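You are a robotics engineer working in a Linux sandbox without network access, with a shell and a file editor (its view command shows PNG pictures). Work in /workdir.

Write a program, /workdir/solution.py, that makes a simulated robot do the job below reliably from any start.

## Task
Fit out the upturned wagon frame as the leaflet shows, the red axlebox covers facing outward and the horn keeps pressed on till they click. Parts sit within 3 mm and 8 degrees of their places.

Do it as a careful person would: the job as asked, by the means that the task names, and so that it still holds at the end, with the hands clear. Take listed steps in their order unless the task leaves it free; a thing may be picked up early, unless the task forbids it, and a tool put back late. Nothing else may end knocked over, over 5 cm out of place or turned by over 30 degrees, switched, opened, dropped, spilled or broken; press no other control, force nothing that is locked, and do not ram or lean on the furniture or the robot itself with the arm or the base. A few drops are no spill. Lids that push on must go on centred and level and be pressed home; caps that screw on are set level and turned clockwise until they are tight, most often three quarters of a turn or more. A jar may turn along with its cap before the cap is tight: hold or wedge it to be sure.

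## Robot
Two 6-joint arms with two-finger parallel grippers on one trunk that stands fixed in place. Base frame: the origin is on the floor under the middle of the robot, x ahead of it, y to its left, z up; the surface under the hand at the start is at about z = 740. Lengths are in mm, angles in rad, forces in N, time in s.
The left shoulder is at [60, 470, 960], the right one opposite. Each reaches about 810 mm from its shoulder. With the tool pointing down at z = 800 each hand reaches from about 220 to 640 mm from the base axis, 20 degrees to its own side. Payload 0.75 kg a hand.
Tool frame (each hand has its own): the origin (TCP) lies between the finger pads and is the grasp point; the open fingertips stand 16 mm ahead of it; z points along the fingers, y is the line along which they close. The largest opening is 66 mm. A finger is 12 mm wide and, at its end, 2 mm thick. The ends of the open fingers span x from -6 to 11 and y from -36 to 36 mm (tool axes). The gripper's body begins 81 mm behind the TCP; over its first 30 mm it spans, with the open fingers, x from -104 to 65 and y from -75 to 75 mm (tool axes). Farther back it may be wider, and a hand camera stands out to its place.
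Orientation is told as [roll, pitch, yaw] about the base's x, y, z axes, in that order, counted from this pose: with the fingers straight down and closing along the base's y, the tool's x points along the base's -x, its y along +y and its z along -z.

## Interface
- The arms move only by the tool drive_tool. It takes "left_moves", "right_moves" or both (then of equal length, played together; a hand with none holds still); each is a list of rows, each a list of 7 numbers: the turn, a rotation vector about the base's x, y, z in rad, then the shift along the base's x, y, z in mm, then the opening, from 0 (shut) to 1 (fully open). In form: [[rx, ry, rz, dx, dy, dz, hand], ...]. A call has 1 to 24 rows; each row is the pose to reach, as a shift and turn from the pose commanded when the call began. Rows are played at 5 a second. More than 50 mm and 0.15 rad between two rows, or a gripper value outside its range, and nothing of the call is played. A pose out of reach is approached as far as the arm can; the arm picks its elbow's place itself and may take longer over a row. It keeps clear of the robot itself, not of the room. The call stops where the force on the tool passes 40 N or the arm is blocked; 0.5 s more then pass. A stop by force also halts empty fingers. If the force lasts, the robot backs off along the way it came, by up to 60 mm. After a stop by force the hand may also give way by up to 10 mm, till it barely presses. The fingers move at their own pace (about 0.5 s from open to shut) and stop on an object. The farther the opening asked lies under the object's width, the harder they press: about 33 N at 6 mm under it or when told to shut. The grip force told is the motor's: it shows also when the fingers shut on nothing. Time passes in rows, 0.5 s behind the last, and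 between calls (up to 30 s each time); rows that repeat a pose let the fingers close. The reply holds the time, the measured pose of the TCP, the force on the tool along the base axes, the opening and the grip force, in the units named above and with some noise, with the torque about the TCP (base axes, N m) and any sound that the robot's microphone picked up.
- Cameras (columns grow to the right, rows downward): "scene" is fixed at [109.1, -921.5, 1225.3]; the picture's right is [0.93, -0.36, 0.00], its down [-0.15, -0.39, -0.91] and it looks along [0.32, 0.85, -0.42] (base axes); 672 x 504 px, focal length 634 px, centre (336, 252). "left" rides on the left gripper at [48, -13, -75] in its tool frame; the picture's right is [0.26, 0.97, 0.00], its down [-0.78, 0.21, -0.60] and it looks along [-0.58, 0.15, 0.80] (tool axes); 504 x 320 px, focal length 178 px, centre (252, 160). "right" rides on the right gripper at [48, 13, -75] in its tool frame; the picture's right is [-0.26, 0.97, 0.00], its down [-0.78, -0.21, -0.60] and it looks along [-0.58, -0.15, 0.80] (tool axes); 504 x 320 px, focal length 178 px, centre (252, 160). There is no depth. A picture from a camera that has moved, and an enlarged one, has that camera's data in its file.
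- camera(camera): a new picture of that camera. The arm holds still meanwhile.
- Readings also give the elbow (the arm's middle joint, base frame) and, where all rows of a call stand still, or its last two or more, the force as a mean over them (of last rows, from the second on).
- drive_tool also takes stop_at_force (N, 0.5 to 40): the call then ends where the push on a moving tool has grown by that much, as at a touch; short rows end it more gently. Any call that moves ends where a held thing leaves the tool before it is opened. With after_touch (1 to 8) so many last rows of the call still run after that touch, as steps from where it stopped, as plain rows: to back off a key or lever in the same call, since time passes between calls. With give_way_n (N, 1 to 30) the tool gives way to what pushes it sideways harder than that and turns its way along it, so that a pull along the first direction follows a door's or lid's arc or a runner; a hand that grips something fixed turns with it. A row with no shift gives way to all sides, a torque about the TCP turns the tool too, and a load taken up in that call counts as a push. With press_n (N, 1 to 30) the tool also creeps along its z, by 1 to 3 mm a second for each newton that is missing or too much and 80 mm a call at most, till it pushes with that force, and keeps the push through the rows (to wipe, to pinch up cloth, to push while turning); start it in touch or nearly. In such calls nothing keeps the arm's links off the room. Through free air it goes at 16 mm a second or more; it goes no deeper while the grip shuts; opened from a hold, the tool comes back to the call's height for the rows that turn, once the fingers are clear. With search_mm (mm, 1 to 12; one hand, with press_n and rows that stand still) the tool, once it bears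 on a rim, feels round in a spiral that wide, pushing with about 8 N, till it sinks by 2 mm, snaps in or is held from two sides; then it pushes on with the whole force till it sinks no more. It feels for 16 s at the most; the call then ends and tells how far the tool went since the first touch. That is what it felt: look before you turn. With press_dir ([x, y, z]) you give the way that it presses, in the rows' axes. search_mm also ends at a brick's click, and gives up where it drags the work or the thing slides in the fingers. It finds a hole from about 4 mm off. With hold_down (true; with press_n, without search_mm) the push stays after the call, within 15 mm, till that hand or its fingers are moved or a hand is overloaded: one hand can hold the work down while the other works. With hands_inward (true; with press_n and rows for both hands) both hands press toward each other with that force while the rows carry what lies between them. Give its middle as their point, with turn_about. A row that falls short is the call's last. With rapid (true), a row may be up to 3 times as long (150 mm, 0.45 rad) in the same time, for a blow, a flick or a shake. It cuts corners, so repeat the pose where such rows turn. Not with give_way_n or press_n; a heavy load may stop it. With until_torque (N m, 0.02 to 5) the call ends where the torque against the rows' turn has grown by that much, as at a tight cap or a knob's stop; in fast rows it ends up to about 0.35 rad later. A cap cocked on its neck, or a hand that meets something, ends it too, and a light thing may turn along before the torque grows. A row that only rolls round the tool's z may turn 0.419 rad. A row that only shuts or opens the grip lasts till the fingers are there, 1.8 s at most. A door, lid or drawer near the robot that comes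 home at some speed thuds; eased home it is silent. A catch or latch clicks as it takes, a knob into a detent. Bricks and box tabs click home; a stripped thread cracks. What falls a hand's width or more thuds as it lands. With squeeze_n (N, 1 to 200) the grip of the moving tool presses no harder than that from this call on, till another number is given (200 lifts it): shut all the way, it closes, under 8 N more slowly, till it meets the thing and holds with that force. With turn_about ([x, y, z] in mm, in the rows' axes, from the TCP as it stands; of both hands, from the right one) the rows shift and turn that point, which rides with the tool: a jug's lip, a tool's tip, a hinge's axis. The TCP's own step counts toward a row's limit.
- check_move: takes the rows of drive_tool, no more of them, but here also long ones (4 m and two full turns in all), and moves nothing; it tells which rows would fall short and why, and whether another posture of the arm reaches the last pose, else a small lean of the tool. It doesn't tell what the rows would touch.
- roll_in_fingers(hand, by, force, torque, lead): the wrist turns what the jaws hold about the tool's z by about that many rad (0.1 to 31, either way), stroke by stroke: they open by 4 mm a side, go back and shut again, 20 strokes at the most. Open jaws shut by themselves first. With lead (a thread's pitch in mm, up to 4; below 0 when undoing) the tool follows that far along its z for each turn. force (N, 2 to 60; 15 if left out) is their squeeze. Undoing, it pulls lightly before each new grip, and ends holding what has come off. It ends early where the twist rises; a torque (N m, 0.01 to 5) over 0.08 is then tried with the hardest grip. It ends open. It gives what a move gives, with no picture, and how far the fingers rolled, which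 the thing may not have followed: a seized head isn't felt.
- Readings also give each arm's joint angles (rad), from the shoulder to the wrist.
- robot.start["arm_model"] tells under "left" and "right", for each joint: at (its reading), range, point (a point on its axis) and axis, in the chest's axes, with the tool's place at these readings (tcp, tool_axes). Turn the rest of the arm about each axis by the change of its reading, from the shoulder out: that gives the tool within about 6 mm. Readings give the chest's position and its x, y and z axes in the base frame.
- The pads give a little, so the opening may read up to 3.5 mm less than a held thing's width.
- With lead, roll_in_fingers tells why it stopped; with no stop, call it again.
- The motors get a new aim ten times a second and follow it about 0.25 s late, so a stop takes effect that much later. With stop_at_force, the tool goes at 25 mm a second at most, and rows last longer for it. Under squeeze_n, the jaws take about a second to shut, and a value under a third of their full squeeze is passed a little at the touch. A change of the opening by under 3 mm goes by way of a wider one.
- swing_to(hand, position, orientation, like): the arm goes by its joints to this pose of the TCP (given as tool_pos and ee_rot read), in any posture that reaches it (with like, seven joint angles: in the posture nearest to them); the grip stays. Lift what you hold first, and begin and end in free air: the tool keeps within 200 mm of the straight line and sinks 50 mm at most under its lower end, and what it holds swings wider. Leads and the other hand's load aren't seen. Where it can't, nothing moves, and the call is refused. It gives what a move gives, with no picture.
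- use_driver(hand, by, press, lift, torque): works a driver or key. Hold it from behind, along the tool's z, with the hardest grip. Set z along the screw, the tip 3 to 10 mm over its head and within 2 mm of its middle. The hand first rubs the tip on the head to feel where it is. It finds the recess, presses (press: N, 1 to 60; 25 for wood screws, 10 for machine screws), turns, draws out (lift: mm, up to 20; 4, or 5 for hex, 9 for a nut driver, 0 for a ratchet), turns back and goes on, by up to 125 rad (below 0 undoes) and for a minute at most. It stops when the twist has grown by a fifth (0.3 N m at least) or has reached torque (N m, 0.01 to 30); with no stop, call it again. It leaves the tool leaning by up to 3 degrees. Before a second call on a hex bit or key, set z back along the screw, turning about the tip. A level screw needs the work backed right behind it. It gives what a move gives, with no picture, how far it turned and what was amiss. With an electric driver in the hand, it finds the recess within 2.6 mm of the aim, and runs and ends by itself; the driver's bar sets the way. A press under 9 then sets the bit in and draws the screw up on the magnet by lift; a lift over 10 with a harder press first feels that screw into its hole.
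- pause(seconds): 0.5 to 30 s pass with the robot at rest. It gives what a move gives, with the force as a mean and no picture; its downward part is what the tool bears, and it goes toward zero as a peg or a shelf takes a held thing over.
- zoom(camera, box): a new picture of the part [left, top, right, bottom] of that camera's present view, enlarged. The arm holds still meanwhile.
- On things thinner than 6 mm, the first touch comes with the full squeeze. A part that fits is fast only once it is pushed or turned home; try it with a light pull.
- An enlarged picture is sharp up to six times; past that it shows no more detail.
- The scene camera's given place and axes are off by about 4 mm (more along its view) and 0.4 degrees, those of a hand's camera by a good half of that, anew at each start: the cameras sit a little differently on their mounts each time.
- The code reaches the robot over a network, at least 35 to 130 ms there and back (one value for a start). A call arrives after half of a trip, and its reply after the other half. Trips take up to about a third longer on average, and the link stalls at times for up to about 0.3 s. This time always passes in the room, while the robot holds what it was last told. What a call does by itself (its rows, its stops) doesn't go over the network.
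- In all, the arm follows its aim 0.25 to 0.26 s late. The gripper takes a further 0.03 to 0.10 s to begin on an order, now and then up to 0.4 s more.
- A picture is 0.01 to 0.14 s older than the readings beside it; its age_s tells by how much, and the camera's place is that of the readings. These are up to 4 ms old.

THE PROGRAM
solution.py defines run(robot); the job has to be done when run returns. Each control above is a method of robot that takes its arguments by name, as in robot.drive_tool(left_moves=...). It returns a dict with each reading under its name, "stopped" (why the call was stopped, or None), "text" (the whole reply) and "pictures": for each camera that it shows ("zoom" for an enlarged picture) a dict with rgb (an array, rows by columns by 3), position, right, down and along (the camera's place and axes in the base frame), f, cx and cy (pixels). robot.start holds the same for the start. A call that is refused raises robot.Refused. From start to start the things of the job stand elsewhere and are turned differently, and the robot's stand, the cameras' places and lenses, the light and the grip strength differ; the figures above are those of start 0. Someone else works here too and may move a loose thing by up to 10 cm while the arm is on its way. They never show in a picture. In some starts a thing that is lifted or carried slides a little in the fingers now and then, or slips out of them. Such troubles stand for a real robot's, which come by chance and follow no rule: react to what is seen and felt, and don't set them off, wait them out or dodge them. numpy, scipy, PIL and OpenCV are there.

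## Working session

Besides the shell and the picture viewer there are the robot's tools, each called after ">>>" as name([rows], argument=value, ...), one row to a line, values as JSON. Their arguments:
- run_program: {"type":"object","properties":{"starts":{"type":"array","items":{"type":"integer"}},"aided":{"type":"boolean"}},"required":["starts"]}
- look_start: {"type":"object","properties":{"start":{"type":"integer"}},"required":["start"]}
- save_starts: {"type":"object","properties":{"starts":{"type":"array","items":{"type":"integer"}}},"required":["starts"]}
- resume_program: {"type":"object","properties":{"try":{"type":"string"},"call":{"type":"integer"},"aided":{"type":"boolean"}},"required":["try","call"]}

Start 0 reads:
time_s: 0.0
left_tool_pos: [277.1, 80.9, 1064.4]
left_ee_rot: [0.016, 0.009, -0.005]
left_ft_force: [0.2, -0.5, 0.4]
left_ft_torque: [0.02, -0.03, 0.01]
left_gripper_width: 66.0
left_gripper_force: 0.1
left_joint angles: [1.061, 0.323, 0.0, 1.119, 0.002, 1.717, 1.056]
left_elbow: [133.9, 338.2, 1225.9]
right_tool_pos: [305.7, -176.5, 1083.3]
right_ee_rot: [-0.011, 0.009, 0.003]
right_ft_force: [0.0, 0.4, -0.8]
right_ft_torque: [0.02, 0.03, 0.01]
right_gripper_width: 66.0
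right_gripper_force: 0.0
right_joint angles: [0.874, 0.093, 0.0, 1.379, 0.0, 1.684, 0.869]
right_elbow: [116.0, -402.9, 1252.9]
chest position: [0.0, -0.2, 960.0]
chest axes: [[1.0, 0.0, 0.0], [0.0, 1.0, 0.0], [0.0, 0.0, 1.0]]
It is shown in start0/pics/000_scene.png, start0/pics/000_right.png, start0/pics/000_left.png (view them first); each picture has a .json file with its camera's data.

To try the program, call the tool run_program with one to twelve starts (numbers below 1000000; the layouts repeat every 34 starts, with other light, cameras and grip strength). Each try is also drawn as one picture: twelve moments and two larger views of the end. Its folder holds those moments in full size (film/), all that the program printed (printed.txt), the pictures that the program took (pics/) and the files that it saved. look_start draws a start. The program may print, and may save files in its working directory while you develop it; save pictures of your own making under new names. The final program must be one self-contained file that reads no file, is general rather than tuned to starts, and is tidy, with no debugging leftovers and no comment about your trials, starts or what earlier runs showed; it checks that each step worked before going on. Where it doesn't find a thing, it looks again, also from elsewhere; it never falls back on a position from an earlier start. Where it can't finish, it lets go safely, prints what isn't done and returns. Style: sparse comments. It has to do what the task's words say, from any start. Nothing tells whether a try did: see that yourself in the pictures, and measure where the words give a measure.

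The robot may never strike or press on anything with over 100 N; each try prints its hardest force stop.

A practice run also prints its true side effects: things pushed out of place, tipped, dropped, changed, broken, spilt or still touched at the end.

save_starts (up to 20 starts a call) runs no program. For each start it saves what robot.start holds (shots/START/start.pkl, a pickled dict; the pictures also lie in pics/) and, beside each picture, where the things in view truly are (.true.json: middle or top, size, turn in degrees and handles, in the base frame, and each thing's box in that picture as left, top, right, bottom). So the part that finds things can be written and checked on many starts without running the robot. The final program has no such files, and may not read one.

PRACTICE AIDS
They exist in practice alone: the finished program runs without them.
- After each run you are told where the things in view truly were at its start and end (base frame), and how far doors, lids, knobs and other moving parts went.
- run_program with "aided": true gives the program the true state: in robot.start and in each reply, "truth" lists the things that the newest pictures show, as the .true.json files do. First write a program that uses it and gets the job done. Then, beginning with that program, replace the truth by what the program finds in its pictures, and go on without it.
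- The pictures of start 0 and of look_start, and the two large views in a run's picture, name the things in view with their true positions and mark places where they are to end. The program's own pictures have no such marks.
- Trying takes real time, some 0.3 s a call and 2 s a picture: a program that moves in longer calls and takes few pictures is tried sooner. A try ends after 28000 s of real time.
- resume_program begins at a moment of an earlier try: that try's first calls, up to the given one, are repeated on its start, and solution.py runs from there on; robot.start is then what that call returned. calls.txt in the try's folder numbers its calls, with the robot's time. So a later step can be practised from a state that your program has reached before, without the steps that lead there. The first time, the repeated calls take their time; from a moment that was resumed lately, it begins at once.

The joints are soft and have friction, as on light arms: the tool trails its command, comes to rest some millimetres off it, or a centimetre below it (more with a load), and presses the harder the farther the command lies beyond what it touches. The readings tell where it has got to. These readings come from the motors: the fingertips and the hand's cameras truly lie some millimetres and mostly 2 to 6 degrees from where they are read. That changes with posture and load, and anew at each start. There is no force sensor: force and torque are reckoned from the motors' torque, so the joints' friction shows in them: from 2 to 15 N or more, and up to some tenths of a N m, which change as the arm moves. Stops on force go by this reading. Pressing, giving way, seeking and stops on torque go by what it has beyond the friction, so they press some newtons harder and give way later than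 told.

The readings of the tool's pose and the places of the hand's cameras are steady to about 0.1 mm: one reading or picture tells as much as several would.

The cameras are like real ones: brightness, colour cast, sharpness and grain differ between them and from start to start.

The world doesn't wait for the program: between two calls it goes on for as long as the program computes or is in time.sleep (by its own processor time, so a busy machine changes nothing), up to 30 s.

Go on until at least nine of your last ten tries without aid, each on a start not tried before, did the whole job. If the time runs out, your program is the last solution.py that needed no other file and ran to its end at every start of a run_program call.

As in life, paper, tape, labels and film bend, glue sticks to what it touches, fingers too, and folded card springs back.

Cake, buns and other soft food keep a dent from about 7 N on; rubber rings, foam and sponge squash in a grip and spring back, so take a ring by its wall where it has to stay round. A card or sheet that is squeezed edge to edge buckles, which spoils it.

```bash
cd /workdir; ls -laR . | head -50; cat start0/pics/*.json; nproc; free -g; python3 -V
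```

```text
.:
total 16
drwxr-xr-x  4 agent agent 4096 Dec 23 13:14 .
drwxr-xr-x 22 root  root  4096 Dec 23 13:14 ..
drwxr-xr-x  2 agent agent 4096 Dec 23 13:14 pics
drwxr-xr-x  3 agent agent 4096 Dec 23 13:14 start0

./pics:
total 8
drwxr-xr-x 2 agent agent 4096 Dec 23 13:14 .
drwxr-xr-x 4 agent agent 4096 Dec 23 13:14 ..

./start0:
total 12
drwxr-xr-x 3 agent agent 4096 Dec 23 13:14 .
drwxr-xr-x 4 agent agent 4096 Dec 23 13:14 ..
drwxr-xr-x 2 agent agent 4096 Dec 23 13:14 pics

./start0/pics:
total 1056
drwxr-xr-x 2 agent agent   4096 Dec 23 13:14 .
drwxr-xr-x 3 agent agent   4096 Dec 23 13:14 ..
-rw-r--r-- 1 agent agent    194 Jan  1  1970 000_left.json
-rw-r--r-- 1 agent agent 270038 Jan  1  1970 000_left.png
-rw-r--r-- 1 agent agent    199 Jan  1  1970 000_right.json
-rw-r--r-- 1 agent agent 250614 Jan  1  1970 000_right.png
-rw-r--r-- 1 agent agent    196 Jan  1  1970 000_scene.json
-rw-r--r-- 1 agent agent 536471 Jan  1  1970 000_scene.png
{"position": [229.2, 67.3, 1139.8], "right": [-0.2504, 0.968, 0.0162], "down": [0.7822, 0.1924, 0.5927], "along": [0.5706, 0.1611, -0.8053], "f": 178.1, "cx": 252.0, "cy": 160.0, "age_s": 0.038}{"position": [258.2, -162.5, 1159.6], "right": [0.2539, 0.9671, -0.0128], "down": [0.7809, -0.1972, 0.5927], "along": [0.5707, -0.1606, -0.8053], "f": 178.1, "cx": 252.0, "cy": 160.0, "age_s": 0.027}{"position": [109.1, -921.5, 1225.3], "right": [0.9341, -0.3571, 0.0], "down": [-0.1483, -0.388, -0.9097], "along": [0.3248, 0.8497, -0.4154], "f": 633.7, "cx": 336.0, "cy": 252.0, "age_s": 0.085}2
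               total        used        free      shared  buff/cache   available
Mem:               3           0           3           0           0           3
Swap:              0           0           0
Python 3.13.15
```

View /workdir/start0/pics/000_scene.png

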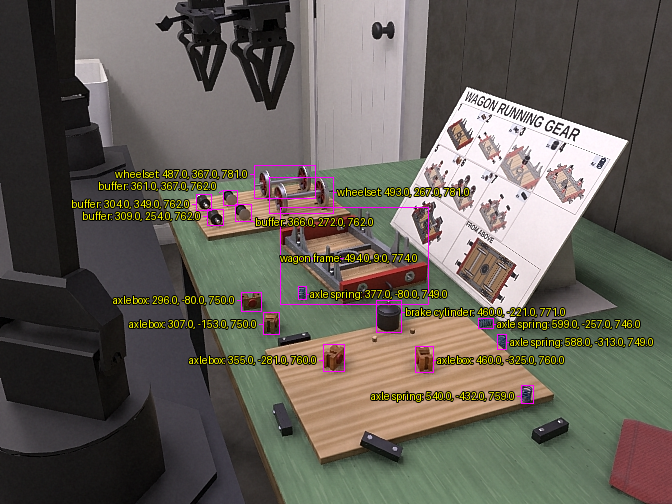

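View /workdir/start0/pics/000_right.png

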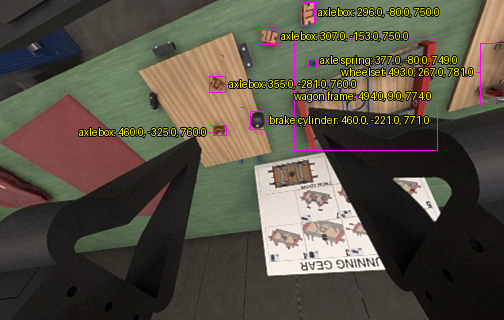

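View /workdir/start0/pics/000_left.png

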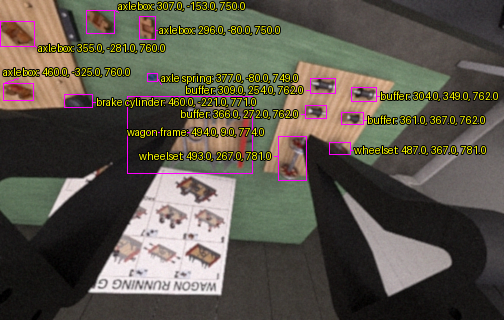

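>>> save_starts(starts=[0,1,2,3,4,5,6,7,8,9,10,11,12,13,14,15,16])

```text
shots/0: start.pkl, pics/000_scene.true.json, pics/000_right.true.json, pics/000_left.true.json
shots/1: start.pkl, pics/000_scene.true.json, pics/000_right.true.json, pics/000_left.true.json
shots/2: start.pkl, pics/000_scene.true.json, pics/000_right.true.json, pics/000_left.true.json
shots/3: start.pkl, pics/000_scene.true.json, pics/000_right.true.json, pics/000_left.true.json
shots/4: start.pkl, pics/000_scene.true.json, pics/000_right.true.json, pics/000_left.true.json
shots/5: start.pkl, pics/000_scene.true.json, pics/000_right.true.json, pics/000_left.true.json
shots/6: start.pkl, pics/000_scene.true.json, pics/000_right.true.json, pics/000_left.true.json
shots/7: start.pkl, pics/000_scene.true.json, pics/000_right.true.json, pics/000_left.true.json
shots/8: start.pkl, pics/000_scene.true.json, pics/000_right.true.json, pics/000_left.true.json
shots/9: start.pkl, pics/000_scene.true.json, pics/000_right.true.json, pics/000_left.true.json
shots/10: start.pkl, pics/000_scene.true.json, pics/000_right.true.json, pics/000_left.true.json
shots/11: start.pkl, pics/000_scene.true.json, pics/000_right.true.json, pics/000_left.true.json
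shots/12: start.pkl, pics/000_scene.true.json, pics/000_right.true.json, pics/000_left.true.json
shots/13: start.pkl, pics/000_scene.true.json, pics/000_right.true.json, pics/000_left.true.json
shots/14: start.pkl, pics/000_scene.true.json, pics/000_right.true.json, pics/000_left.true.json
shots/15: start.pkl, pics/000_scene.true.json, pics/000_right.true.json, pics/000_left.true.json
shots/16: start.pkl, pics/000_scene.true.json, pics/000_right.true.json, pics/000_left.true.json
```

```bash
cd /workdir; cat > solution.py <<'E'
import numpy as np, json
from PIL import Image
def run(robot):
    print({k:v for k,v in robot.start.items() if k not in('pictures',)})
    for i,b in enumerate([[390,80,640,320],[440,100,550,182],[510,115,620,197],[405,150,515,232],[470,170,580,252],[440,220,560,310],[270,200,440,320],[270,210,380,292],[330,225,440,307],[185,160,345,250],[230,280,340,362],[300,290,440,390],[470,300,580,382],[260,390,420,480]]):
        r=robot.zoom(camera='scene',box=b)
        print(r['text'], {k:v for k,v in r['pictures']['zoom'].items() if k!='rgb'}, r['pictures']['zoom']['rgb'].shape)
E
```

```text
(no output)
```

>>> run_program(starts=[0], aided=true)

```text
start 0: the program ran to its end; ended at 1 s after 14 calls; force stops 0; side effects: none; picture: runs/002_start0/film.png
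truly, at the start (base frame, mm): wagon frame middle [494.0, 9.0, 774.0], turned -84.0 degrees; axle spring middle [599.0, -257.0, 746.0], turned -92.0 degrees; axlebox middle [296.0, -80.0, 750.0], turned -4.0 degrees; buffer middle [304.0, 349.0, 762.0], turned 3.0 degrees; axle spring middle [377.0, -80.0, 749.0], turned 61.0 degrees; axlebox middle [355.0, -281.0, 760.0], turned 38.0 degrees; buffer middle [309.0, 254.0, 762.0], turned 3.0 degrees; axle spring middle [588.0, -313.0, 749.0], turned 28.0 degrees; axlebox middle [460.0, -325.0, 760.0], turned -105.0 degrees; buffer middle [361.0, 367.0, 762.0], turned -177.0 degrees; axle spring middle [540.0, -432.0, 759.0], turned -112.0 degrees; axlebox middle [307.0, -153.0, 750.0], turned 61.0 degrees; buffer middle [366.0, 272.0, 762.0], turned -177.0 degrees; wheelset middle [487.0, 367.0, 781.0], turned -87.0 degrees; wheelset middle [493.0, 267.0, 781.0], turned -87.0 degrees; brake cylinder middle [460.0, -221.0, 771.0], turned 65.0 degrees
truly, at the end (base frame, mm): wagon frame middle [494.0, 9.0, 774.0], turned -84.0 degrees; axle spring middle [599.0, -257.0, 746.0], turned -92.0 degrees; axlebox middle [296.0, -80.0, 750.0], turned -4.0 degrees; buffer middle [304.0, 349.0, 762.0], turned 3.0 degrees; axle spring middle [377.0, -80.0, 749.0], turned 61.0 degrees; axlebox middle [355.0, -281.0, 760.0], turned 38.0 degrees; buffer middle [309.0, 254.0, 762.0], turned 3.0 degrees; axle spring middle [588.0, -313.0, 749.0], turned 28.0 degrees; axlebox middle [460.0, -325.0, 760.0], turned -105.0 degrees; buffer middle [361.0, 367.0, 762.0], turned -177.0 degrees; axle spring middle [540.0, -432.0, 759.0], turned -112.0 degrees; axlebox middle [307.0, -153.0, 750.0], turned 61.0 degrees; buffer middle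 [366.0, 272.0, 762.0], turned -177.0 degrees; wheelset middle [487.0, 367.0, 781.0], turned -87.0 degrees; wheelset middle [493.0, 267.0, 781.0], turned -87.0 degrees; brake cylinder middle [460.0, -221.0, 771.0], turned 65.0 degrees
83, -0.388 , -0.9097]), 'along': array([ 0.3248,  0.8497, -0.4154]), 'f': 3548.6, 'cx': -582.4, 'cy': 179.2, 'age_s': 0.073} (504, 672, 3)
3.95 times; it has an f, cx and cy of its own {'position': array([ 109.1, -921.5, 1225.3]), 'right': array([ 0.9341, -0.3571,  0.    ]), 'down': array([-0.1483, -0.388 , -0.9097]), 'along': array([ 0.3248,  0.8497, -0.4154]), 'f': 2504.9, 'cx': 260.9, 'cy': 220.4, 'age_s': 0.096} (504, 672, 3)
6.11 times; it has an f, cx and cy of its own {'position': array([ 109.1, -921.5, 1225.3]), 'right': array([ 0.9341, -0.3571,  0.    ]), 'down': array([-0.1483, -0.388 , -0.9097]), 'along': array([ 0.3248,  0.8497, -0.4154]), 'f': 3871.2, 'cx': 403.2, 'cy': 258.1, 'age_s': 0.053} (504, 672, 3)
6.11 times; it has an f, cx and cy of its own {'position': array([ 109.1, -921.5, 1225.3]), 'right': array([ 0.9341, -0.3571,  0.    ]), 'down': array([-0.1483, -0.388 , -0.9097]), 'along': array([ 0.3248,  0.8497, -0.4154]), 'f': 3871.2, 'cx': 36.7, 'cy': 166.5, 'age_s': 0.077} (504, 672, 3)
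4.20 times; it has an f, cx and cy of its own {'position': array([ 109.1, -921.5, 1225.3]), 'right': array([ 0.9341, -0.3571,  0.    ]), 'down': array([-0.1483, -0.388 , -0.9097]), 'along': array([ 0.3248,  0.8497, -0.4154]), 'f': 2661.4, 'cx': 634.2, 'cy': 449.4, 'age_s': 0.1} (504, 672, 3)
6.11 times; it has an f, cx and cy of its own {'position': array([ 109.1, -921.5, 1225.3]), 'right': array([ 0.9341, -0.3571,  0.    ]), 'down': array([-0.1483, -0.388 , -0.9097]), 'along': array([ 0.3248,  0.8497, -0.4154]), 'f': 3871.2, 'cx': 647.6, 'cy': -169.5, 'age_s': 0.057} (504, 672, 3)
4.80 times; it has an f, cx and cy of its own {'position': array([ 109.1, -921.5, 1225.3]), 'right': array([ 0.9341, -0.3571,  0.    ]), 'down': array([-0.1483, -0.388 , -0.9097]), 'along': array([ 0.3248,  0.8497, -0.4154]), 'f': 3041.6, 'cx': 172.8, 'cy': -170.4, 'age_s': 0.08} (504, 672, 3)
6.11 times; it has an f, cx and cy of its own {'position': array([ 109.1, -921.5, 1225.3]), 'right': array([ 0.9341, -0.3571,  0.    ]), 'down': array([-0.1483, -0.388 , -0.9097]), 'along': array([ 0.3248,  0.8497, -0.4154]), 'f': 3871.2, 'cx': -818.6, 'cy': -291.7, 'age_s': 0.104} (504, 672, 3)
4.20 times; it has an f, cx and cy of its own {'position': array([ 109.1, -921.5, 1225.3]), 'right': array([ 0.9341, -0.3571,  0.    ]), 'down': array([-0.1483, -0.388 , -0.9097]), 'along': array([ 0.3248,  0.8497, -0.4154]), 'f': 2661.4, 'cx': 319.2, 'cy': -516.6, 'age_s': 0.071} (504, 672, 3)
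```

```bash
cd /workdir; ls -R runs | head -60; head -c 9000 runs/002_start0/printed.txt; echo; cat shots/0/pics/000_scene.true.json
```

```text
runs:
002_start0

runs/002_start0:
calls.txt
film
film.png
pics
printed.txt
solution.py

runs/002_start0/film:
00_0s.png
01_0s.png
02_0s.png
03_0s.png
04_0s.png
05_0s.png
06_1s.png
07_1s.png
08_1s.png
09_1s.png
10_1s.png
11_1s.png

runs/002_start0/pics:
000_left.json
000_left.png
000_right.json
000_right.png
000_scene.json
000_scene.png
001_zoom.json
001_zoom.png
002_zoom.json
002_zoom.png
003_zoom.json
003_zoom.png
004_zoom.json
004_zoom.png
005_zoom.json
005_zoom.png
006_zoom.json
006_zoom.png
007_zoom.json
007_zoom.png
008_zoom.json
008_zoom.png
009_zoom.json
009_zoom.png
010_zoom.json
010_zoom.png
011_zoom.json
011_zoom.png
012_zoom.json
012_zoom.png
013_zoom.json
013_zoom.png
014_zoom.json
014_zoom.png
{'stopped': None, 'text': 'time_s: 0.0\nleft_tool_pos: [277.1, 80.9, 1064.4]\nleft_ee_rot: [0.016, 0.009, -0.005]\nleft_ft_force: [0.2, -0.5, 0.4]\nleft_ft_torque: [0.02, -0.03, 0.01]\nleft_gripper_width: 66.0\nleft_gripper_force: 0.1\nleft_joint angles: [1.061, 0.323, 0.0, 1.119, 0.002, 1.717, 1.056]\nleft_elbow: [133.9, 338.2, 1225.9]\nright_tool_pos: [305.7, -176.5, 1083.3]\nright_ee_rot: [-0.011, 0.009, 0.003]\nright_ft_force: [0.0, 0.4, -0.8]\nright_ft_torque: [0.02, 0.03, 0.01]\nright_gripper_width: 66.0\nright_gripper_force: 0.0\nright_joint angles: [0.874, 0.093, 0.0, 1.379, 0.0, 1.684, 0.869]\nright_elbow: [116.0, -402.9, 1252.9]\nchest position: [0.0, -0.2, 960.0]\nchest axes: [[1.0, 0.0, 0.0], [0.0, 1.0, 0.0], [0.0, 0.0, 1.0]]', 'time_s': 0.0, 'left_tool_pos': [277.1, 80.9, 1064.4], 'left_ee_rot': [0.016, 0.009, -0.005], 'left_ft_force': [0.2, -0.5, 0.4], 'left_ft_torque': [0.02, -0.03, 0.01], 'left_gripper_width':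 66.0, 'left_gripper_force': 0.1, 'left_joint angles': [1.061, 0.323, 0.0, 1.119, 0.002, 1.717, 1.056], 'left_elbow': [133.9, 338.2, 1225.9], 'right_tool_pos': [305.7, -176.5, 1083.3], 'right_ee_rot': [-0.011, 0.009, 0.003], 'right_ft_force': [0.0, 0.4, -0.8], 'right_ft_torque': [0.02, 0.03, 0.01], 'right_gripper_width': 66.0, 'right_gripper_force': 0.0, 'right_joint angles': [0.874, 0.093, 0.0, 1.379, 0.0, 1.684, 0.869], 'right_elbow': [116.0, -402.9, 1252.9], 'chest position': [0.0, -0.2, 960.0], 'chest axes': [[1.0, 0.0, 0.0], [0.0, 1.0, 0.0], [0.0, 0.0, 1.0]], 'truth': [{'name': 'wagon frame', 'centre': [494.0, 9.0, 774.0], 'size': [285.0, 156.0, 68.0], 'yaw': -84.0, 'tilt': 0, 'foot_top_z': [740.0, 808.0]}, {'name': 'axle spring', 'centre': [599.0, -257.0, 746.0], 'size': [12.0, 11.0, 18.0], 'yaw': -92.0, 'tilt': 90, 'foot_top_z': [740.0, 751.0]}, {'name': 'axlebox', 'centre': [296.0, -80.0, 750.0], 'size': [27.0, 19.0, 20.0], 'yaw': -4.0, 'tilt': 0, 'foot_top_z': [740.0, 760.0]}, {'name': 'buffer', 'centre': [304.0, 349.0, 762.0], 'size': [24.0, 24.0, 48.0], 'yaw': 3.0, 'tilt': 90, 'foot_top_z': [749.0, 775.0]}, {'name': 'axle spring', 'centre': [377.0, -80.0, 749.0], 'size': [12.0, 11.0, 18.0], 'yaw': 61.0, 'tilt': 0, 'foot_top_z': [740.0, 758.0]}, {'name': 'axlebox', 'centre': [355.0, -281.0, 760.0], 'size': [27.0, 19.0, 20.0], 'yaw': 38.0, 'tilt': 0, 'foot_top_z': [750.0, 770.0]}, {'name': 'buffer', 'centre': [309.0, 254.0, 762.0], 'size': [24.0, 24.0, 48.0], 'yaw': 3.0, 'tilt': 90, 'foot_top_z': [749.0, 775.0]}, {'name': 'axle spring', 'centre': [588.0, -313.0, 749.0], 'size': [12.0, 11.0, 18.0], 'yaw': 28.0, 'tilt': 0, 'foot_top_z': [740.0, 758.0]}, {'name': 'axlebox', 'centre': [460.0, -325.0, 760.0], 'size': [27.0, 19.0, 20.0], 'yaw': -105.0, 'tilt': 0, 'foot_top_z':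 [750.0, 770.0]}, {'name': 'buffer', 'centre': [361.0, 367.0, 762.0], 'size': [24.0, 24.0, 48.0], 'yaw': -177.0, 'tilt': 90, 'foot_top_z': [749.0, 775.0]}, {'name': 'axle spring', 'centre': [540.0, -432.0, 759.0], 'size': [12.0, 11.0, 18.0], 'yaw': -112.0, 'tilt': 0, 'foot_top_z': [750.0, 768.0]}, {'name': 'axlebox', 'centre': [307.0, -153.0, 750.0], 'size': [27.0, 19.0, 20.0], 'yaw': 61.0, 'tilt': 0, 'foot_top_z': [740.0, 760.0]}, {'name': 'buffer', 'centre': [366.0, 272.0, 762.0], 'size': [24.0, 24.0, 48.0], 'yaw': -177.0, 'tilt': 90, 'foot_top_z': [749.0, 775.0]}, {'name': 'wheelset', 'centre': [487.0, 367.0, 781.0], 'size': [63.0, 63.0, 142.0], 'yaw': -87.0, 'tilt': 90, 'foot_top_z': [749.0, 814.0]}, {'name': 'wheelset', 'centre': [493.0, 267.0, 781.0], 'size': [63.0, 63.0, 142.0], 'yaw': -87.0, 'tilt': 90, 'foot_top_z': [749.0, 814.0]}, {'name': 'brake cylinder', 'centre': [460.0, -221.0, 771.0], 'size': [35.0, 35.0, 42.0], 'yaw': 65.0, 'tilt': 0, 'foot_top_z': [750.0, 792.0]}], 'arm_model': {'left': {'at': [1.06151, 0.32271, 0.0, 1.11928, 0.00105, 1.71775, 1.05627], 'range': [[-3.05433, 3.05433], [-1.81514, 1.22173], [0.0, 0.0], [0.03491, 3.10669], [-3.05433, 3.05433], [-1.8326, 2.19911], [-3.05433, 3.05433]], 'point': [[60.0, 470.0, -48.0], [60.0, 470.0, 0.0], [60.0, 470.0, 0.0], [133.9, 337.6, 265.6], [230.6, 164.5, 291.3], [279.0, 77.9, 304.2], [278.0, 79.5, 199.5]], 'axis': [[0.0, 0.0, -1.0], [0.8731, 0.4876, 0.0], [0.0, 0.0, 0.0], [0.8731, 0.4876, 0.0], [-0.4836, 0.8658, -0.1286], [0.8731, 0.4875, -0.0011], [0.0097, -0.0152, 0.9998]], 'slides': [False, False, False, False, False, False, False], 'tcp': [277.1, 80.9, 104.5], 'tool_axes': [[-1.0, 0.0045, 0.009], [0.0046, 0.9999, 0.0151], [-0.0089, 0.0151, -0.9998]]}, 'right': {'at': [0.87389, 0.09215, 0.0, 1.37951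, 0.0007, 1.68389, 0.86987], 'range': [[-3.05433, 3.05433], [-1.81514, 1.22173], [0.0, 0.0], [0.03491, 3.10669], [-3.05433, 3.05433], [-1.8326, 2.19911], [-3.05433, 3.05433]], 'point': [[60.0, -470.0, -48.1], [60.0, -470.0, 0.0], [60.0, -470.0, 0.0], [115.8, -403.4, 293.3], [243.5, -250.8, 313.1], [307.4, -174.5, 323.0], [306.4, -175.5, 218.2]], 'axis': [[0.0, 0.0, 1.0], [-0.7668, 0.6419, 0.0], [0.0, 0.0, 0.0], [-0.7668, 0.6419, 0.0], [0.6388, 0.763, 0.099], [-0.7668, 0.6419, 0.0007], [-0.0095, -0.0103, -0.9999]], 'slides': [False, False, False, False, False, False, False], 'tcp': [305.6, -176.5, 123.2], 'tool_axes': [[-1.0, -0.0032, 0.0087], [-0.0033, 0.9999, -0.0102], [-0.0087, -0.0103, -0.9999]]}}}
2.10 times; it has an f, cx and cy of its own {'position': array([ 109.1, -921.5, 1225.3]), 'right': array([ 0.9341, -0.3571,  0.    ]), 'down': array([-0.1483, -0.388 , -0.9097]), 'along': array([ 0.3248,  0.8497, -0.4154]), 'f': 1330.7, 'cx': -33.6, 'cy': 361.2, 'age_s': 0.089} (504, 672, 3)
6.11 times; it has an f, cx and cy of its own {'position': array([ 109.1, -921.5, 1225.3]), 'right': array([ 0.9341, -0.3571,  0.    ]), 'down': array([-0.1483, -0.388 , -0.9097]), 'along': array([ 0.3248,  0.8497, -0.4154]), 'f': 3871.2, 'cx': -635.3, 'cy': 930.1, 'age_s': 0.046} (504, 672, 3)
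6.11 times; it has an f, cx and cy of its own {'position': array([ 109.1, -921.5, 1225.3]), 'right': array([ 0.9341, -0.3571,  0.    ]), 'down': array([-0.1483, -0.388 , -0.9097]), 'along': array([ 0.3248,  0.8497, -0.4154]), 'f': 3871.2, 'cx': -1063.0, 'cy': 838.5, 'age_s': 0.069} (504, 672, 3)
6.11 times; it has an f, cx and cy of its own {'position': array([ 109.1, -921.5, 1225.3]), 'right': array([ 0.9341, -0.3571,  0.    ]), 'down': array([-0.1483, -0.388 , -0.9097]), 'along': array([ 0.3248,  0.8497, -0.4154]), 'f': 3871.2, 'cx': -421.5, 'cy': 624.7, 'age_s': 0.093} (504, 672, 3)
6.11 times; it has an f, cx and cy of its own {'position': array([ 109.1, -921.5, 1225.3]), 'right': array([ 0.9341, -0.3571,  0.    ]), 'down': array([-0.1483, -0.388 , -0.9097]), 'along': array([ 0.3248,  0.8497, -0.4154]), 'f': 3871.2, 'cx': -818.6, 'cy': 502.5, 'age_s': 0.049} (504, 672, 3)
5.60 times; it has an f, cx and cy of its own {'position': array([ 109.1, -921.5, 1225.3]), 'right': array([ 0.9341, -0.3571,  0.    ]), 'down': array([-0.1483, -0.388 , -0.9097]), 'along': array([ 0.3248,  0.8497, -0.4154]), 'f': 3548.6, 'cx': -582.4, 'cy': 179.2, 'age_s': 0.073} (504, 672, 3)
3.95 times; it has an f, cx and cy of its own {'position': array([ 109.1, -921.5, 1225.3]), 'right': array([ 0.9341, -0.3571,  0.    ]), 'down': array([-0.1483, -0.388 , -0.9097]), 'along': array([ 0.3248,  0.8497, -0.4154]), 'f': 2504.9, 'cx': 260.9, 'cy': 220.4, 'age_s': 0.096} (504, 672, 3)
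6.11 times; it has an f, cx and cy of its own {'position': array([ 109.1, -921.5, 1225.3]), 'right': array([ 0.9341, -0.3571,  0.    ]), 'down': array([-0.1483, -0.388 , -0.9097]), 'along': array([ 0.3248,  0.8497, -0.4154]), 'f': 3871.2, 'cx': 403.2, 'cy': 258.1, 'age_s': 0.053} (504, 672, 3)
6.11 times; it has an f, cx and cy of its own {'position': array([ 109.1, -921.5, 1225.3]), 'right': array([ 0.9341, -0.3571,  0.    ]), 'down': array([-0.1483, -0.388 , -0.9097]), 'along': array([ 0.3248,  0.8497, -0.4154]), 'f': 3871.2, 'cx': 36.7, 'cy': 166.5, 'age_s': 0.077} (504, 672, 3)
4.20 times; it has an f, cx and cy of its own {'position': array([ 109.1, -921.5, 1225.3]), 'right': array([ 0.9341, -0.3571,  0.    ]), 'down': array([-0.1483, -0.388 , -0.9097]), 'along': array([ 0.3248,  0.8497, -0.4154]), 'f': 2661.4, 'cx': 634.2, 'cy': 449.4, 'age_s': 0.1} (504, 672, 3)
6.11 times; it has an f, cx and cy of its own {'position': array([ 109.1, -921.5, 1225.3]), 'right': array([ 0.9341, -0.3571,  0.    ]), 'down': array([-0.1483, -0.388 , -0.9097]), 'along': array([ 0.3248,  0.8497, -0.4154]), 'f': 3871.2, 'cx': 647.6, 'cy': -169.5, 'age_s': 0.057} (504, 672, 3)
4.80 times; it has an f, cx and cy of its own {'position': array([ 109.1, -921.5, 1225.3]), 'right': array([ 0.9341, -0.3571,  0.    ]), 'down': array([-0.1483, -0.388 , -0.9097]), 'along': array([ 0.3248,  0.8497, -0.4154]), 'f': 3041.6, 'cx': 172.8, 'cy': -170.4, 'age_s': 0.08} (504, 672, 3)
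6.11 times; it has an f, cx and cy of its own {'position': array([ 109.1, -921.5, 1225.3]), 'right': array([ 0.9341, -0.3571,  0.    ]), 'down': array([-0.1483, -0.388 , -0.9097]), 'along': arra
{"time_s": 0.0, "things": [{"name": "wagon frame", "centre": [494.0, 9.0, 774.0], "size": [285.0, 156.0, 68.0], "yaw": -84.0, "tilt": 0, "foot_top_z": [740.0, 808.0], "box": [280, 207, 428, 304]}, {"name": "axle spring", "centre": [599.0, -257.0, 746.0], "size": [12.0, 11.0, 18.0], "yaw": -92.0, "tilt": 90, "foot_top_z": [740.0, 751.0], "box": [478, 318, 493, 328]}, {"name": "axlebox", "centre": [296.0, -80.0, 750.0], "size": [27.0, 19.0, 20.0], "yaw": -4.0, "tilt": 0, "foot_top_z": [740.0, 760.0], "box": [241, 292, 261, 311]}, {"name": "buffer", "centre": [304.0, 349.0, 762.0], "size": [24.0, 24.0, 48.0], "yaw": 3.0, "tilt": 90, "foot_top_z": [749.0, 775.0], "box": [196, 194, 211, 210]}, {"name": "axle spring", "centre": [377.0, -80.0, 749.0], "size": [12.0, 11.0, 18.0], "yaw": 61.0, "tilt": 0, "foot_top_z": [740.0, 758.0], "box": [298, 286, 306, 299]}, {"name": "axlebox", "centre": [355.0, -281.0, 760.0], "size": [27.0, 19.0, 20.0], "yaw": 38.0, "tilt": 0, "foot_top_z": [750.0, 770.0], "box": [323, 344, 344, 371]}, {"name": "buffer", "centre": [309.0, 254.0, 762.0], "size": [24.0, 24.0, 48.0], "yaw": 3.0, "tilt": 90, "foot_top_z": [749.0, 775.0], "box": [207, 209, 223, 225]}, {"name": "axle spring", "centre": [588.0, -313.0, 749.0], "size": [12.0, 11.0, 18.0], "yaw": 28.0, "tilt": 0, "foot_top_z": [740.0, 758.0], "box": [497, 334, 506, 349]}, {"name": "axlebox", "centre": [460.0, -325.0, 760.0], "size": [27.0, 19.0, 20.0], "yaw": -105.0, "tilt": 0, "foot_top_z": [750.0, 770.0], "box": [415, 346, 433, 372]}, {"name": "buffer", "centre": [361.0, 367.0, 762.0], "size": [24.0, 24.0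, 48.0], "yaw": -177.0, "tilt": 90, "foot_top_z": [749.0, 775.0], "box": [223, 190, 237, 205]}, {"name": "axle spring", "centre": [540.0, -432.0, 759.0], "size": [12.0, 11.0, 18.0], "yaw": -112.0, "tilt": 0, "foot_top_z": [750.0, 768.0], "box": [521, 385, 533, 403]}, {"name": "axlebox", "centre": [307.0, -153.0, 750.0], "size": [27.0, 19.0, 20.0], "yaw": 61.0, "tilt": 0, "foot_top_z": [740.0, 760.0], "box": [263, 312, 279, 334]}, {"name": "buffer", "centre": [366.0, 272.0, 762.0], "size": [24.0, 24.0, 48.0], "yaw": -177.0, "tilt": 90, "foot_top_z": [749.0, 775.0], "box": [235, 204, 251, 221]}, {"name": "wheelset", "centre": [487.0, 367.0, 781.0], "size": [63.0, 63.0, 142.0], "yaw": -87.0, "tilt": 90, "foot_top_z": [749.0, 814.0], "box": [254, 165, 315, 198]}, {"name": "wheelset", "centre": [493.0, 267.0, 781.0], "size": [63.0, 63.0, 142.0], "yaw": -87.0, "tilt": 90, "foot_top_z": [749.0, 814.0], "box": [269, 177, 333, 213]}, {"name": "brake cylinder", "centre": [460.0, -221.0, 771.0], "size": [35.0, 35.0, 42.0], "yaw": 65.0, "tilt": 0, "foot_top_z": [750.0, 792.0], "box": [376, 300, 401, 332]}]}
```

```bash
cd /workdir; mkdir -p tools tmp; cat > tools/mont.py <<'E'
import sys
from PIL import Image, ImageDraw
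out=sys.argv[1]; n=int(sys.argv[2]); fs=sys.argv[3:]
sc=1.0
if fs[0].startswith('s='): sc=float(fs[0][2:]); fs=fs[1:]
ims=[Image.open(f).convert('RGB') for f in fs]
if sc!=1: ims=[i.resize((int(i.width*sc),int(i.height*sc)),Image.LANCZOS) for i in ims]
w=max(i.width for i in ims);h=max(i.height for i in ims)
M=Image.new('RGB',(w*n,h*((len(ims)+n-1)//n)))
for k,i in enumerate(ims):
    ImageDraw.Draw(i).text((3,3),'/'.join(fs[k].split('/')[-3:]).replace('pics/',''),fill=(255,255,0))
    M.paste(i,((k%n)*w,(k//n)*h))
M.save(out)
E
P=runs/002_start0/pics; python3 tools/mont.py tmp/a.png 2 $P/00[2-5]_zoom.png;  python3 tools/mont.py tmp/b.png 2 $P/00[6-9]_zoom.png; python3 tools/mont.py tmp/c.png 2 $P/01[0-4]_zoom.png $P/001_zoom.png
```

```text
(no output)
```

View /workdir/tmp/a.png

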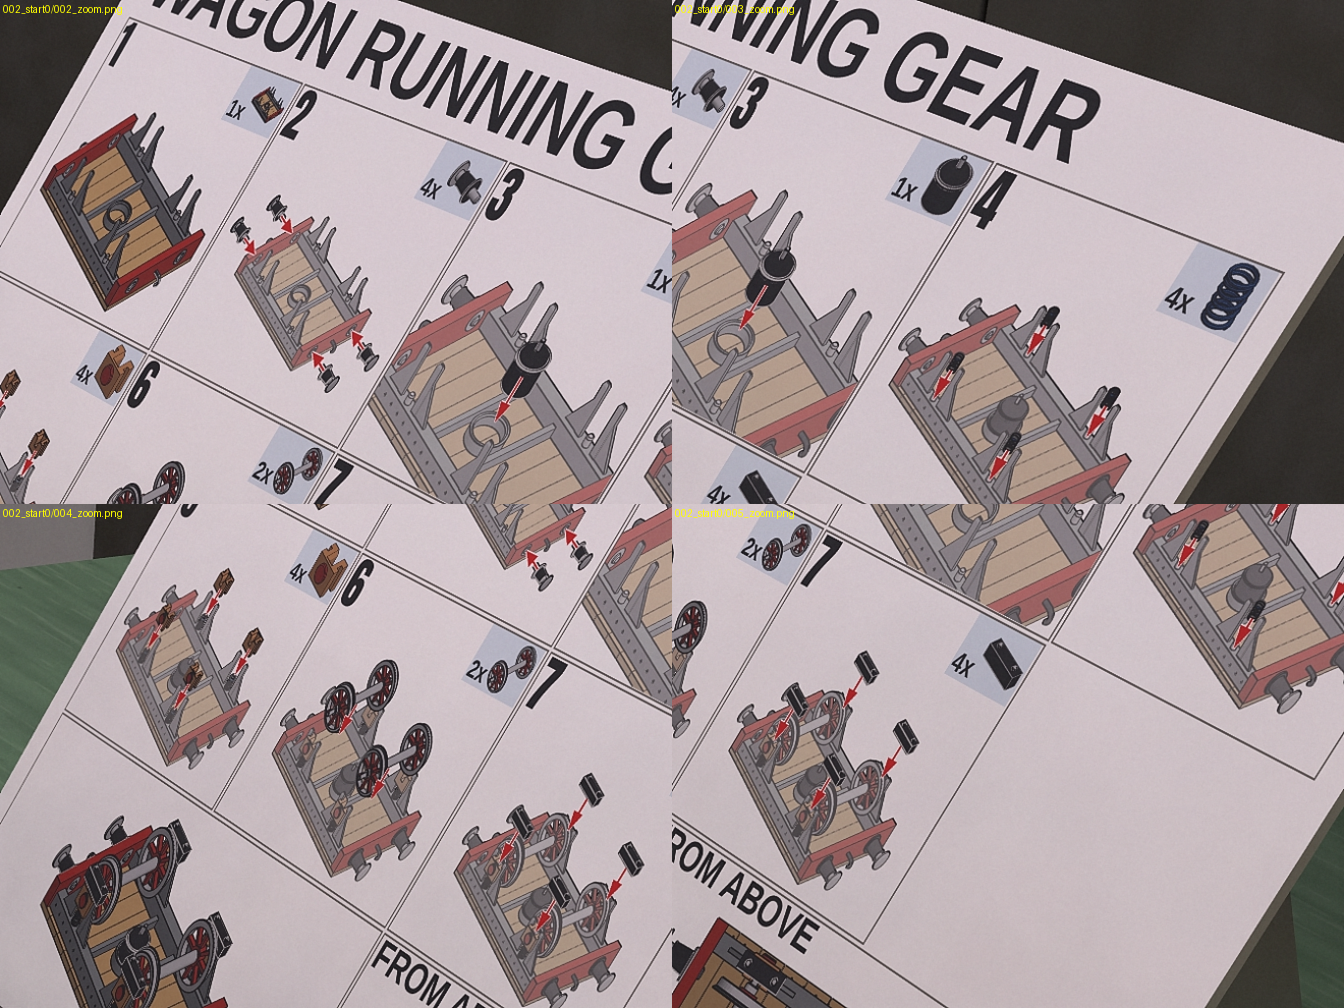

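View /workdir/tmp/b.png

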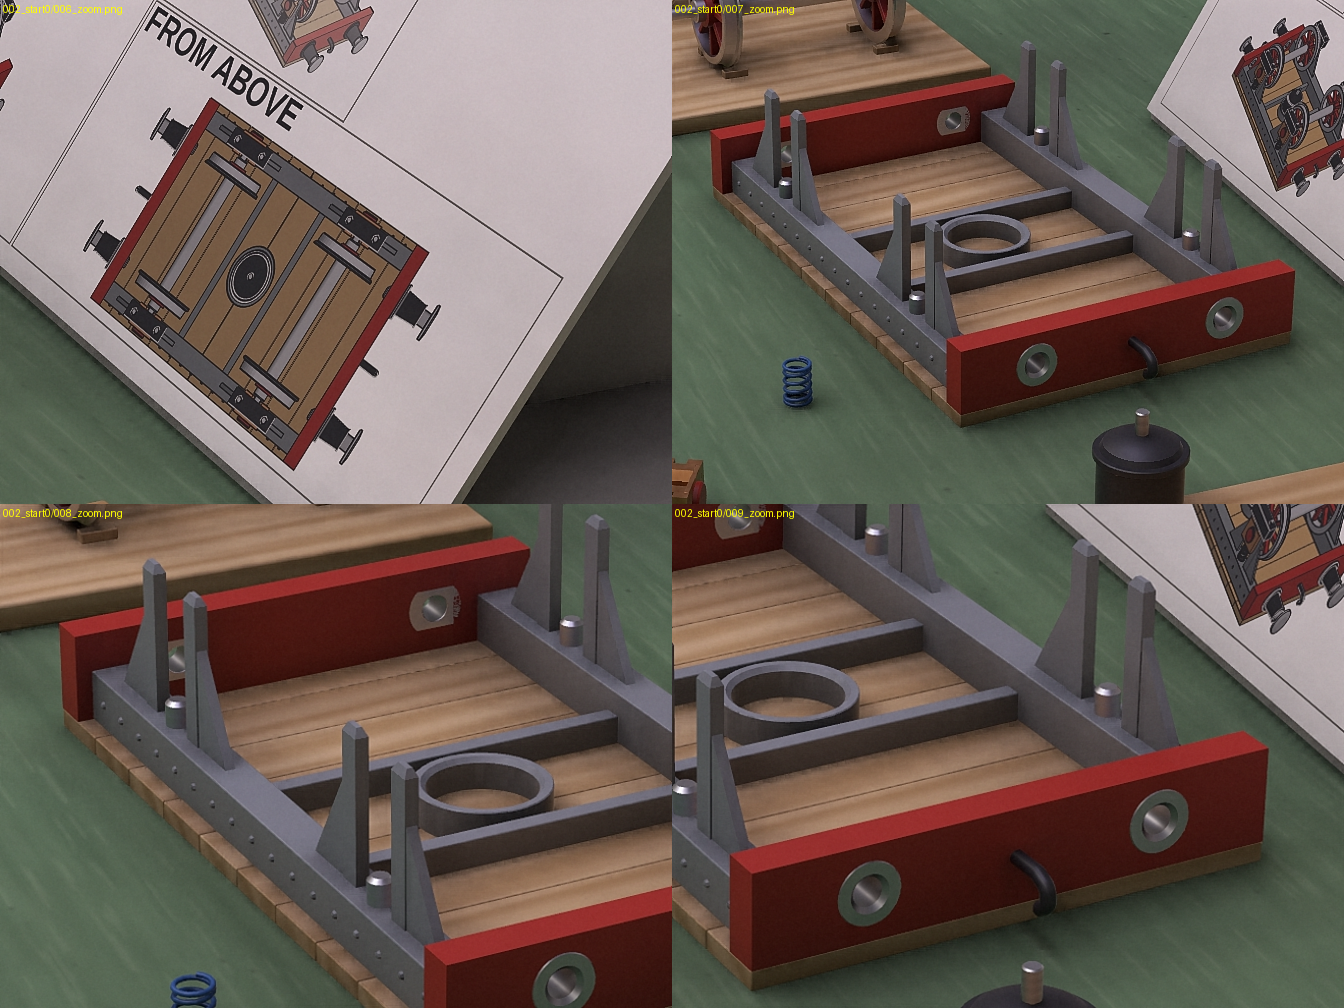

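View /workdir/tmp/c.png

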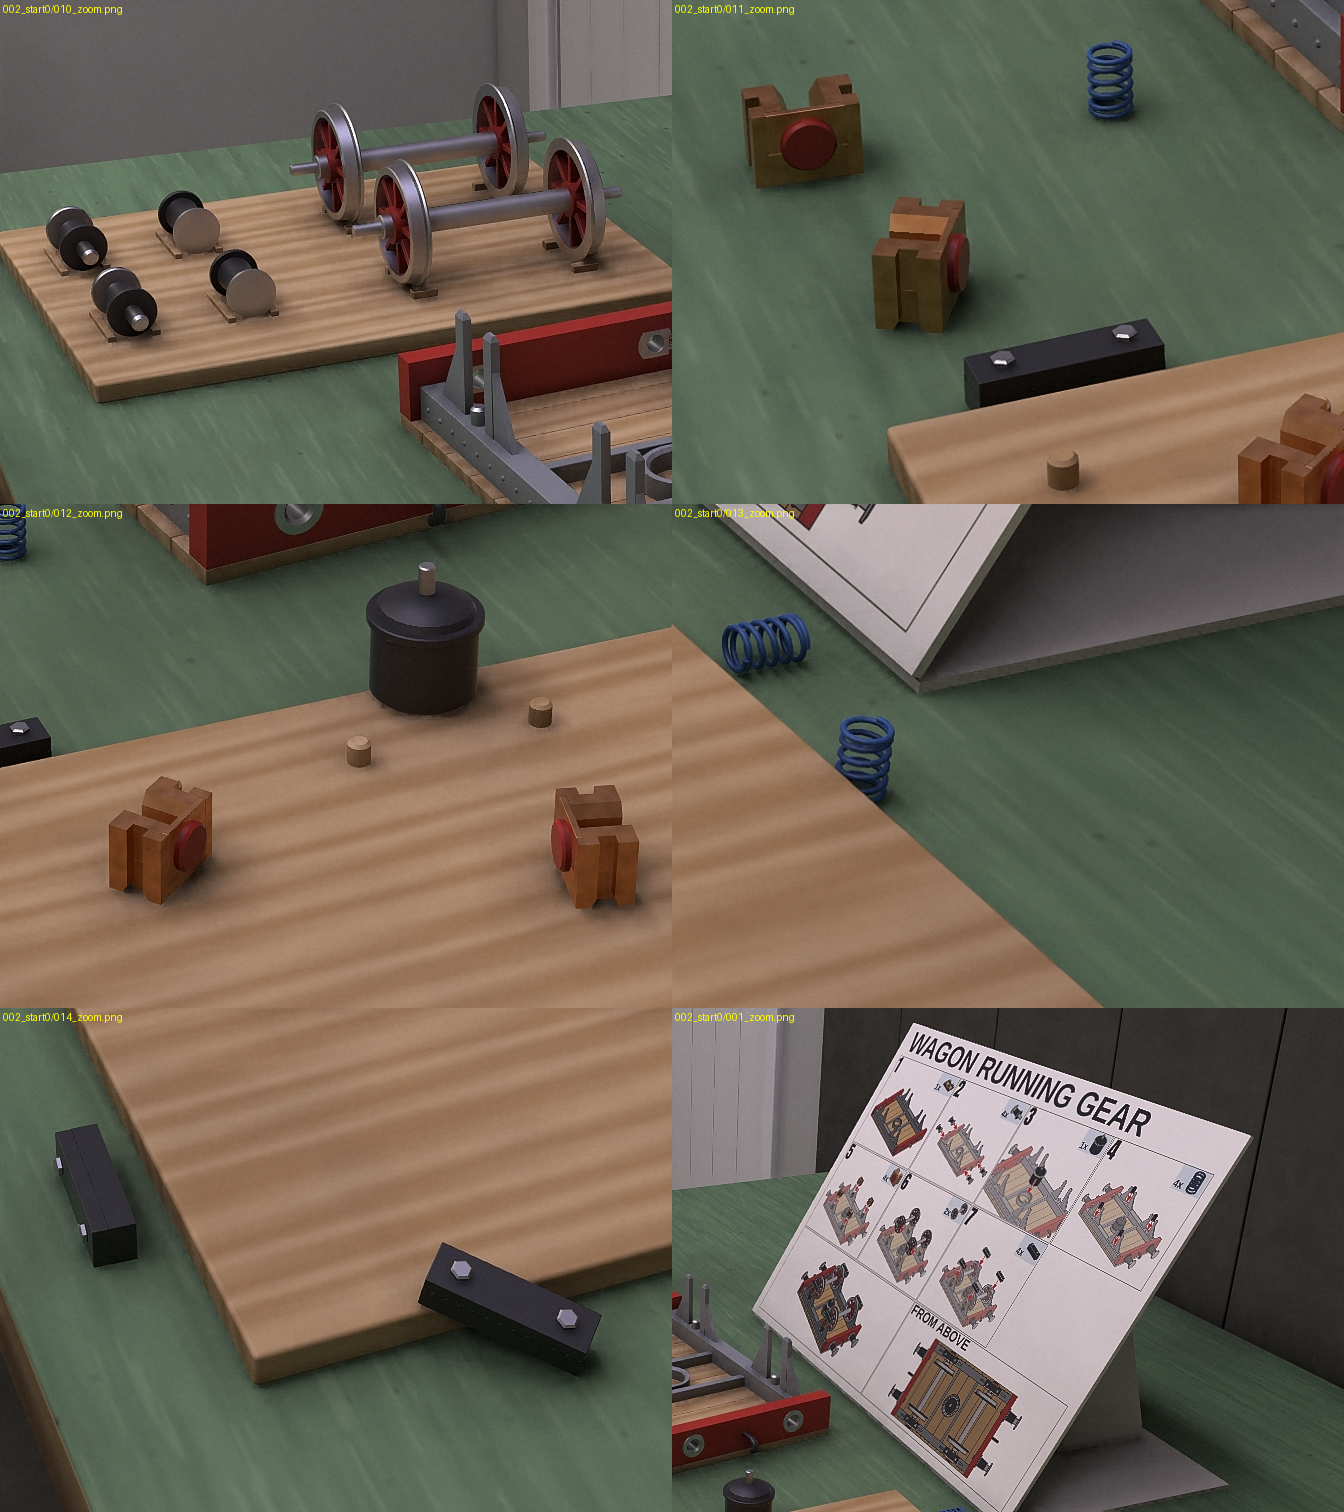

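```bash
cd /workdir; python3 - <<'E'
import pickle
from PIL import Image
for s in range(17):
    d=pickle.load(open(f'shots/{s}/start.pkl','rb'))
    p=d['pictures']['scene']
    print(s,p['position'],p['along'],p['f'],d['chest position'],d['left_tool_pos'],d['right_tool_pos'], d['arm_model']['left']['point'][1])
E
ls shots/1/pics; python3 tools/mont.py tmp/a.png 3 shots/[1-9]/pics/000_scene.png;python3 tools/mont.py tmp/b.png 3 shots/1[0-6]/pics/000_scene.png
```

```text
0 [ 109.1 -921.5 1225.3] [ 0.3248  0.8497 -0.4154] 633.7 [0.0, -0.2, 960.0] [277.1, 80.9, 1064.4] [305.7, -176.5, 1083.3] [60.0, 470.0, 0.0]
1 [  57.3  337.7 2105. ] [ 0.3143 -0.2705 -0.91  ] 692.4 [0.1, 0.2, 960.1] [338.2, 99.5, 1005.2] [423.4, -253.2, 980.8] [60.0, 470.0, 0.0]
2 [ 102.9  210.  1798.5] [ 0.3488 -0.1351 -0.9274] 647.4 [0.0, 0.1, 960.1] [332.0, 119.4, 1028.4] [319.3, -150.5, 1022.4] [60.0, 470.0, 0.0]
3 [ -29.8  -32.9 2163.6] [ 0.3068  0.0167 -0.9516] 692.4 [-0.0, 0.2, 959.9] [281.4, 63.5, 1063.5] [259.1, -128.4, 1081.3] [60.0, 470.0, 0.0]
4 [ 127.8  144.4 1788.5] [ 0.2915 -0.1753 -0.9404] 526.0 [0.1, -0.1, 960.0] [348.4, 48.6, 956.3] [340.9, -287.5, 1062.5] [60.0, 470.0, 0.0]
5 [ 346.2 -733.1 1592.8] [ 0.1036  0.5855 -0.804 ] 510.3 [-0.1, 0.0, 960.1] [336.6, 106.1, 996.6] [321.6, -145.6, 1044.4] [60.0, 470.0, 0.0]
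6 [ 170.  -829.6 1388.8] [ 0.2595  0.7177 -0.6462] 543.5 [-0.1, 0.1, 960.1] [341.2, 87.4, 999.6] [354.5, -220.8, 1061.1] [60.0, 470.0, 0.0]
7 [   7.7 -962.6 1091.9] [ 0.5405  0.7965 -0.2712] 686.7 [-0.1, -0.0, 960.1] [387.0, 155.1, 957.2] [328.0, -128.8, 1003.0] [60.0, 470.0, 0.0]
8 [ 453.7  726.9 1380.5] [-0.061  -0.7968 -0.6012] 522.3 [-0.2, 0.1, 960.0] [339.7, 92.7, 986.7] [377.7, -275.7, 1006.7] [60.0, 470.0, 0.0]
9 [  92.5 -792.  1427.2] [ 0.4275  0.617  -0.6607] 599.2 [-0.0, 0.0, 960.0] [341.8, 85.6, 1019.2] [352.4, -223.9, 1042.2] [60.0, 470.0, 0.0]
10 [  21.2  256.5 2128.7] [ 0.3055 -0.1936 -0.9323] 692.4 [0.2, 0.1, 959.8] [278.2, 77.6, 1047.5] [307.9, -172.3, 1072.8] [60.0, 470.0, 0.0]
11 [ -18.5  777.5 1849.1] [ 0.3019 -0.538  -0.7871] 692.4 [-0.2, 0.0, 959.9] [280.2, 69.7, 1062.3] [348.9, -229.0, 1049.8] [60.0, 470.0, 0.0]
12 [ 148.   136.4 1787.6] [ 0.1606 -0.209  -0.9646] 530.6 [-0.0, -0.1, 959.9] [351.3, -18.4, 953.6] [366.8, -419.1, 1080.4] [60.0, 470.0, 0.0]
13 [ 208.5 -931.4 1107.6] [ 0.2505  0.9213 -0.2974] 574.3 [-0.1, -0.1, 959.9] [270.6, 102.1, 1057.3] [309.8, -169.0, 1063.6] [60.0, 470.0, 0.0]
14 [ 110.7 -848.2 1469.6] [ 0.3818  0.6777 -0.6285] 692.4 [0.1, -0.1, 960.1] [350.8, 29.7, 994.9] [376.6, -343.8, 1006.2] [60.0, 470.0, 0.0]
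15 [ 171.  -831.4 1414.4] [ 0.3186  0.6942 -0.6454] 596.0 [0.0, 0.3, 960.0] [363.1, 206.6, 1044.3] [373.0, -186.1, 999.8] [60.0, 470.0, 0.0]
16 [ 109.7 -751.4 1266.2] [ 0.4092  0.777  -0.4783] 600.9 [-0.0, 0.1, 960.1] [271.9, 98.0, 1054.8] [411.7, -194.3, 979.0] [60.0, 470.0, 0.0]
000_left.json
000_left.png
000_left.true.json
000_right.json
000_right.png
000_right.true.json
000_scene.json
000_scene.png
000_scene.true.json
```

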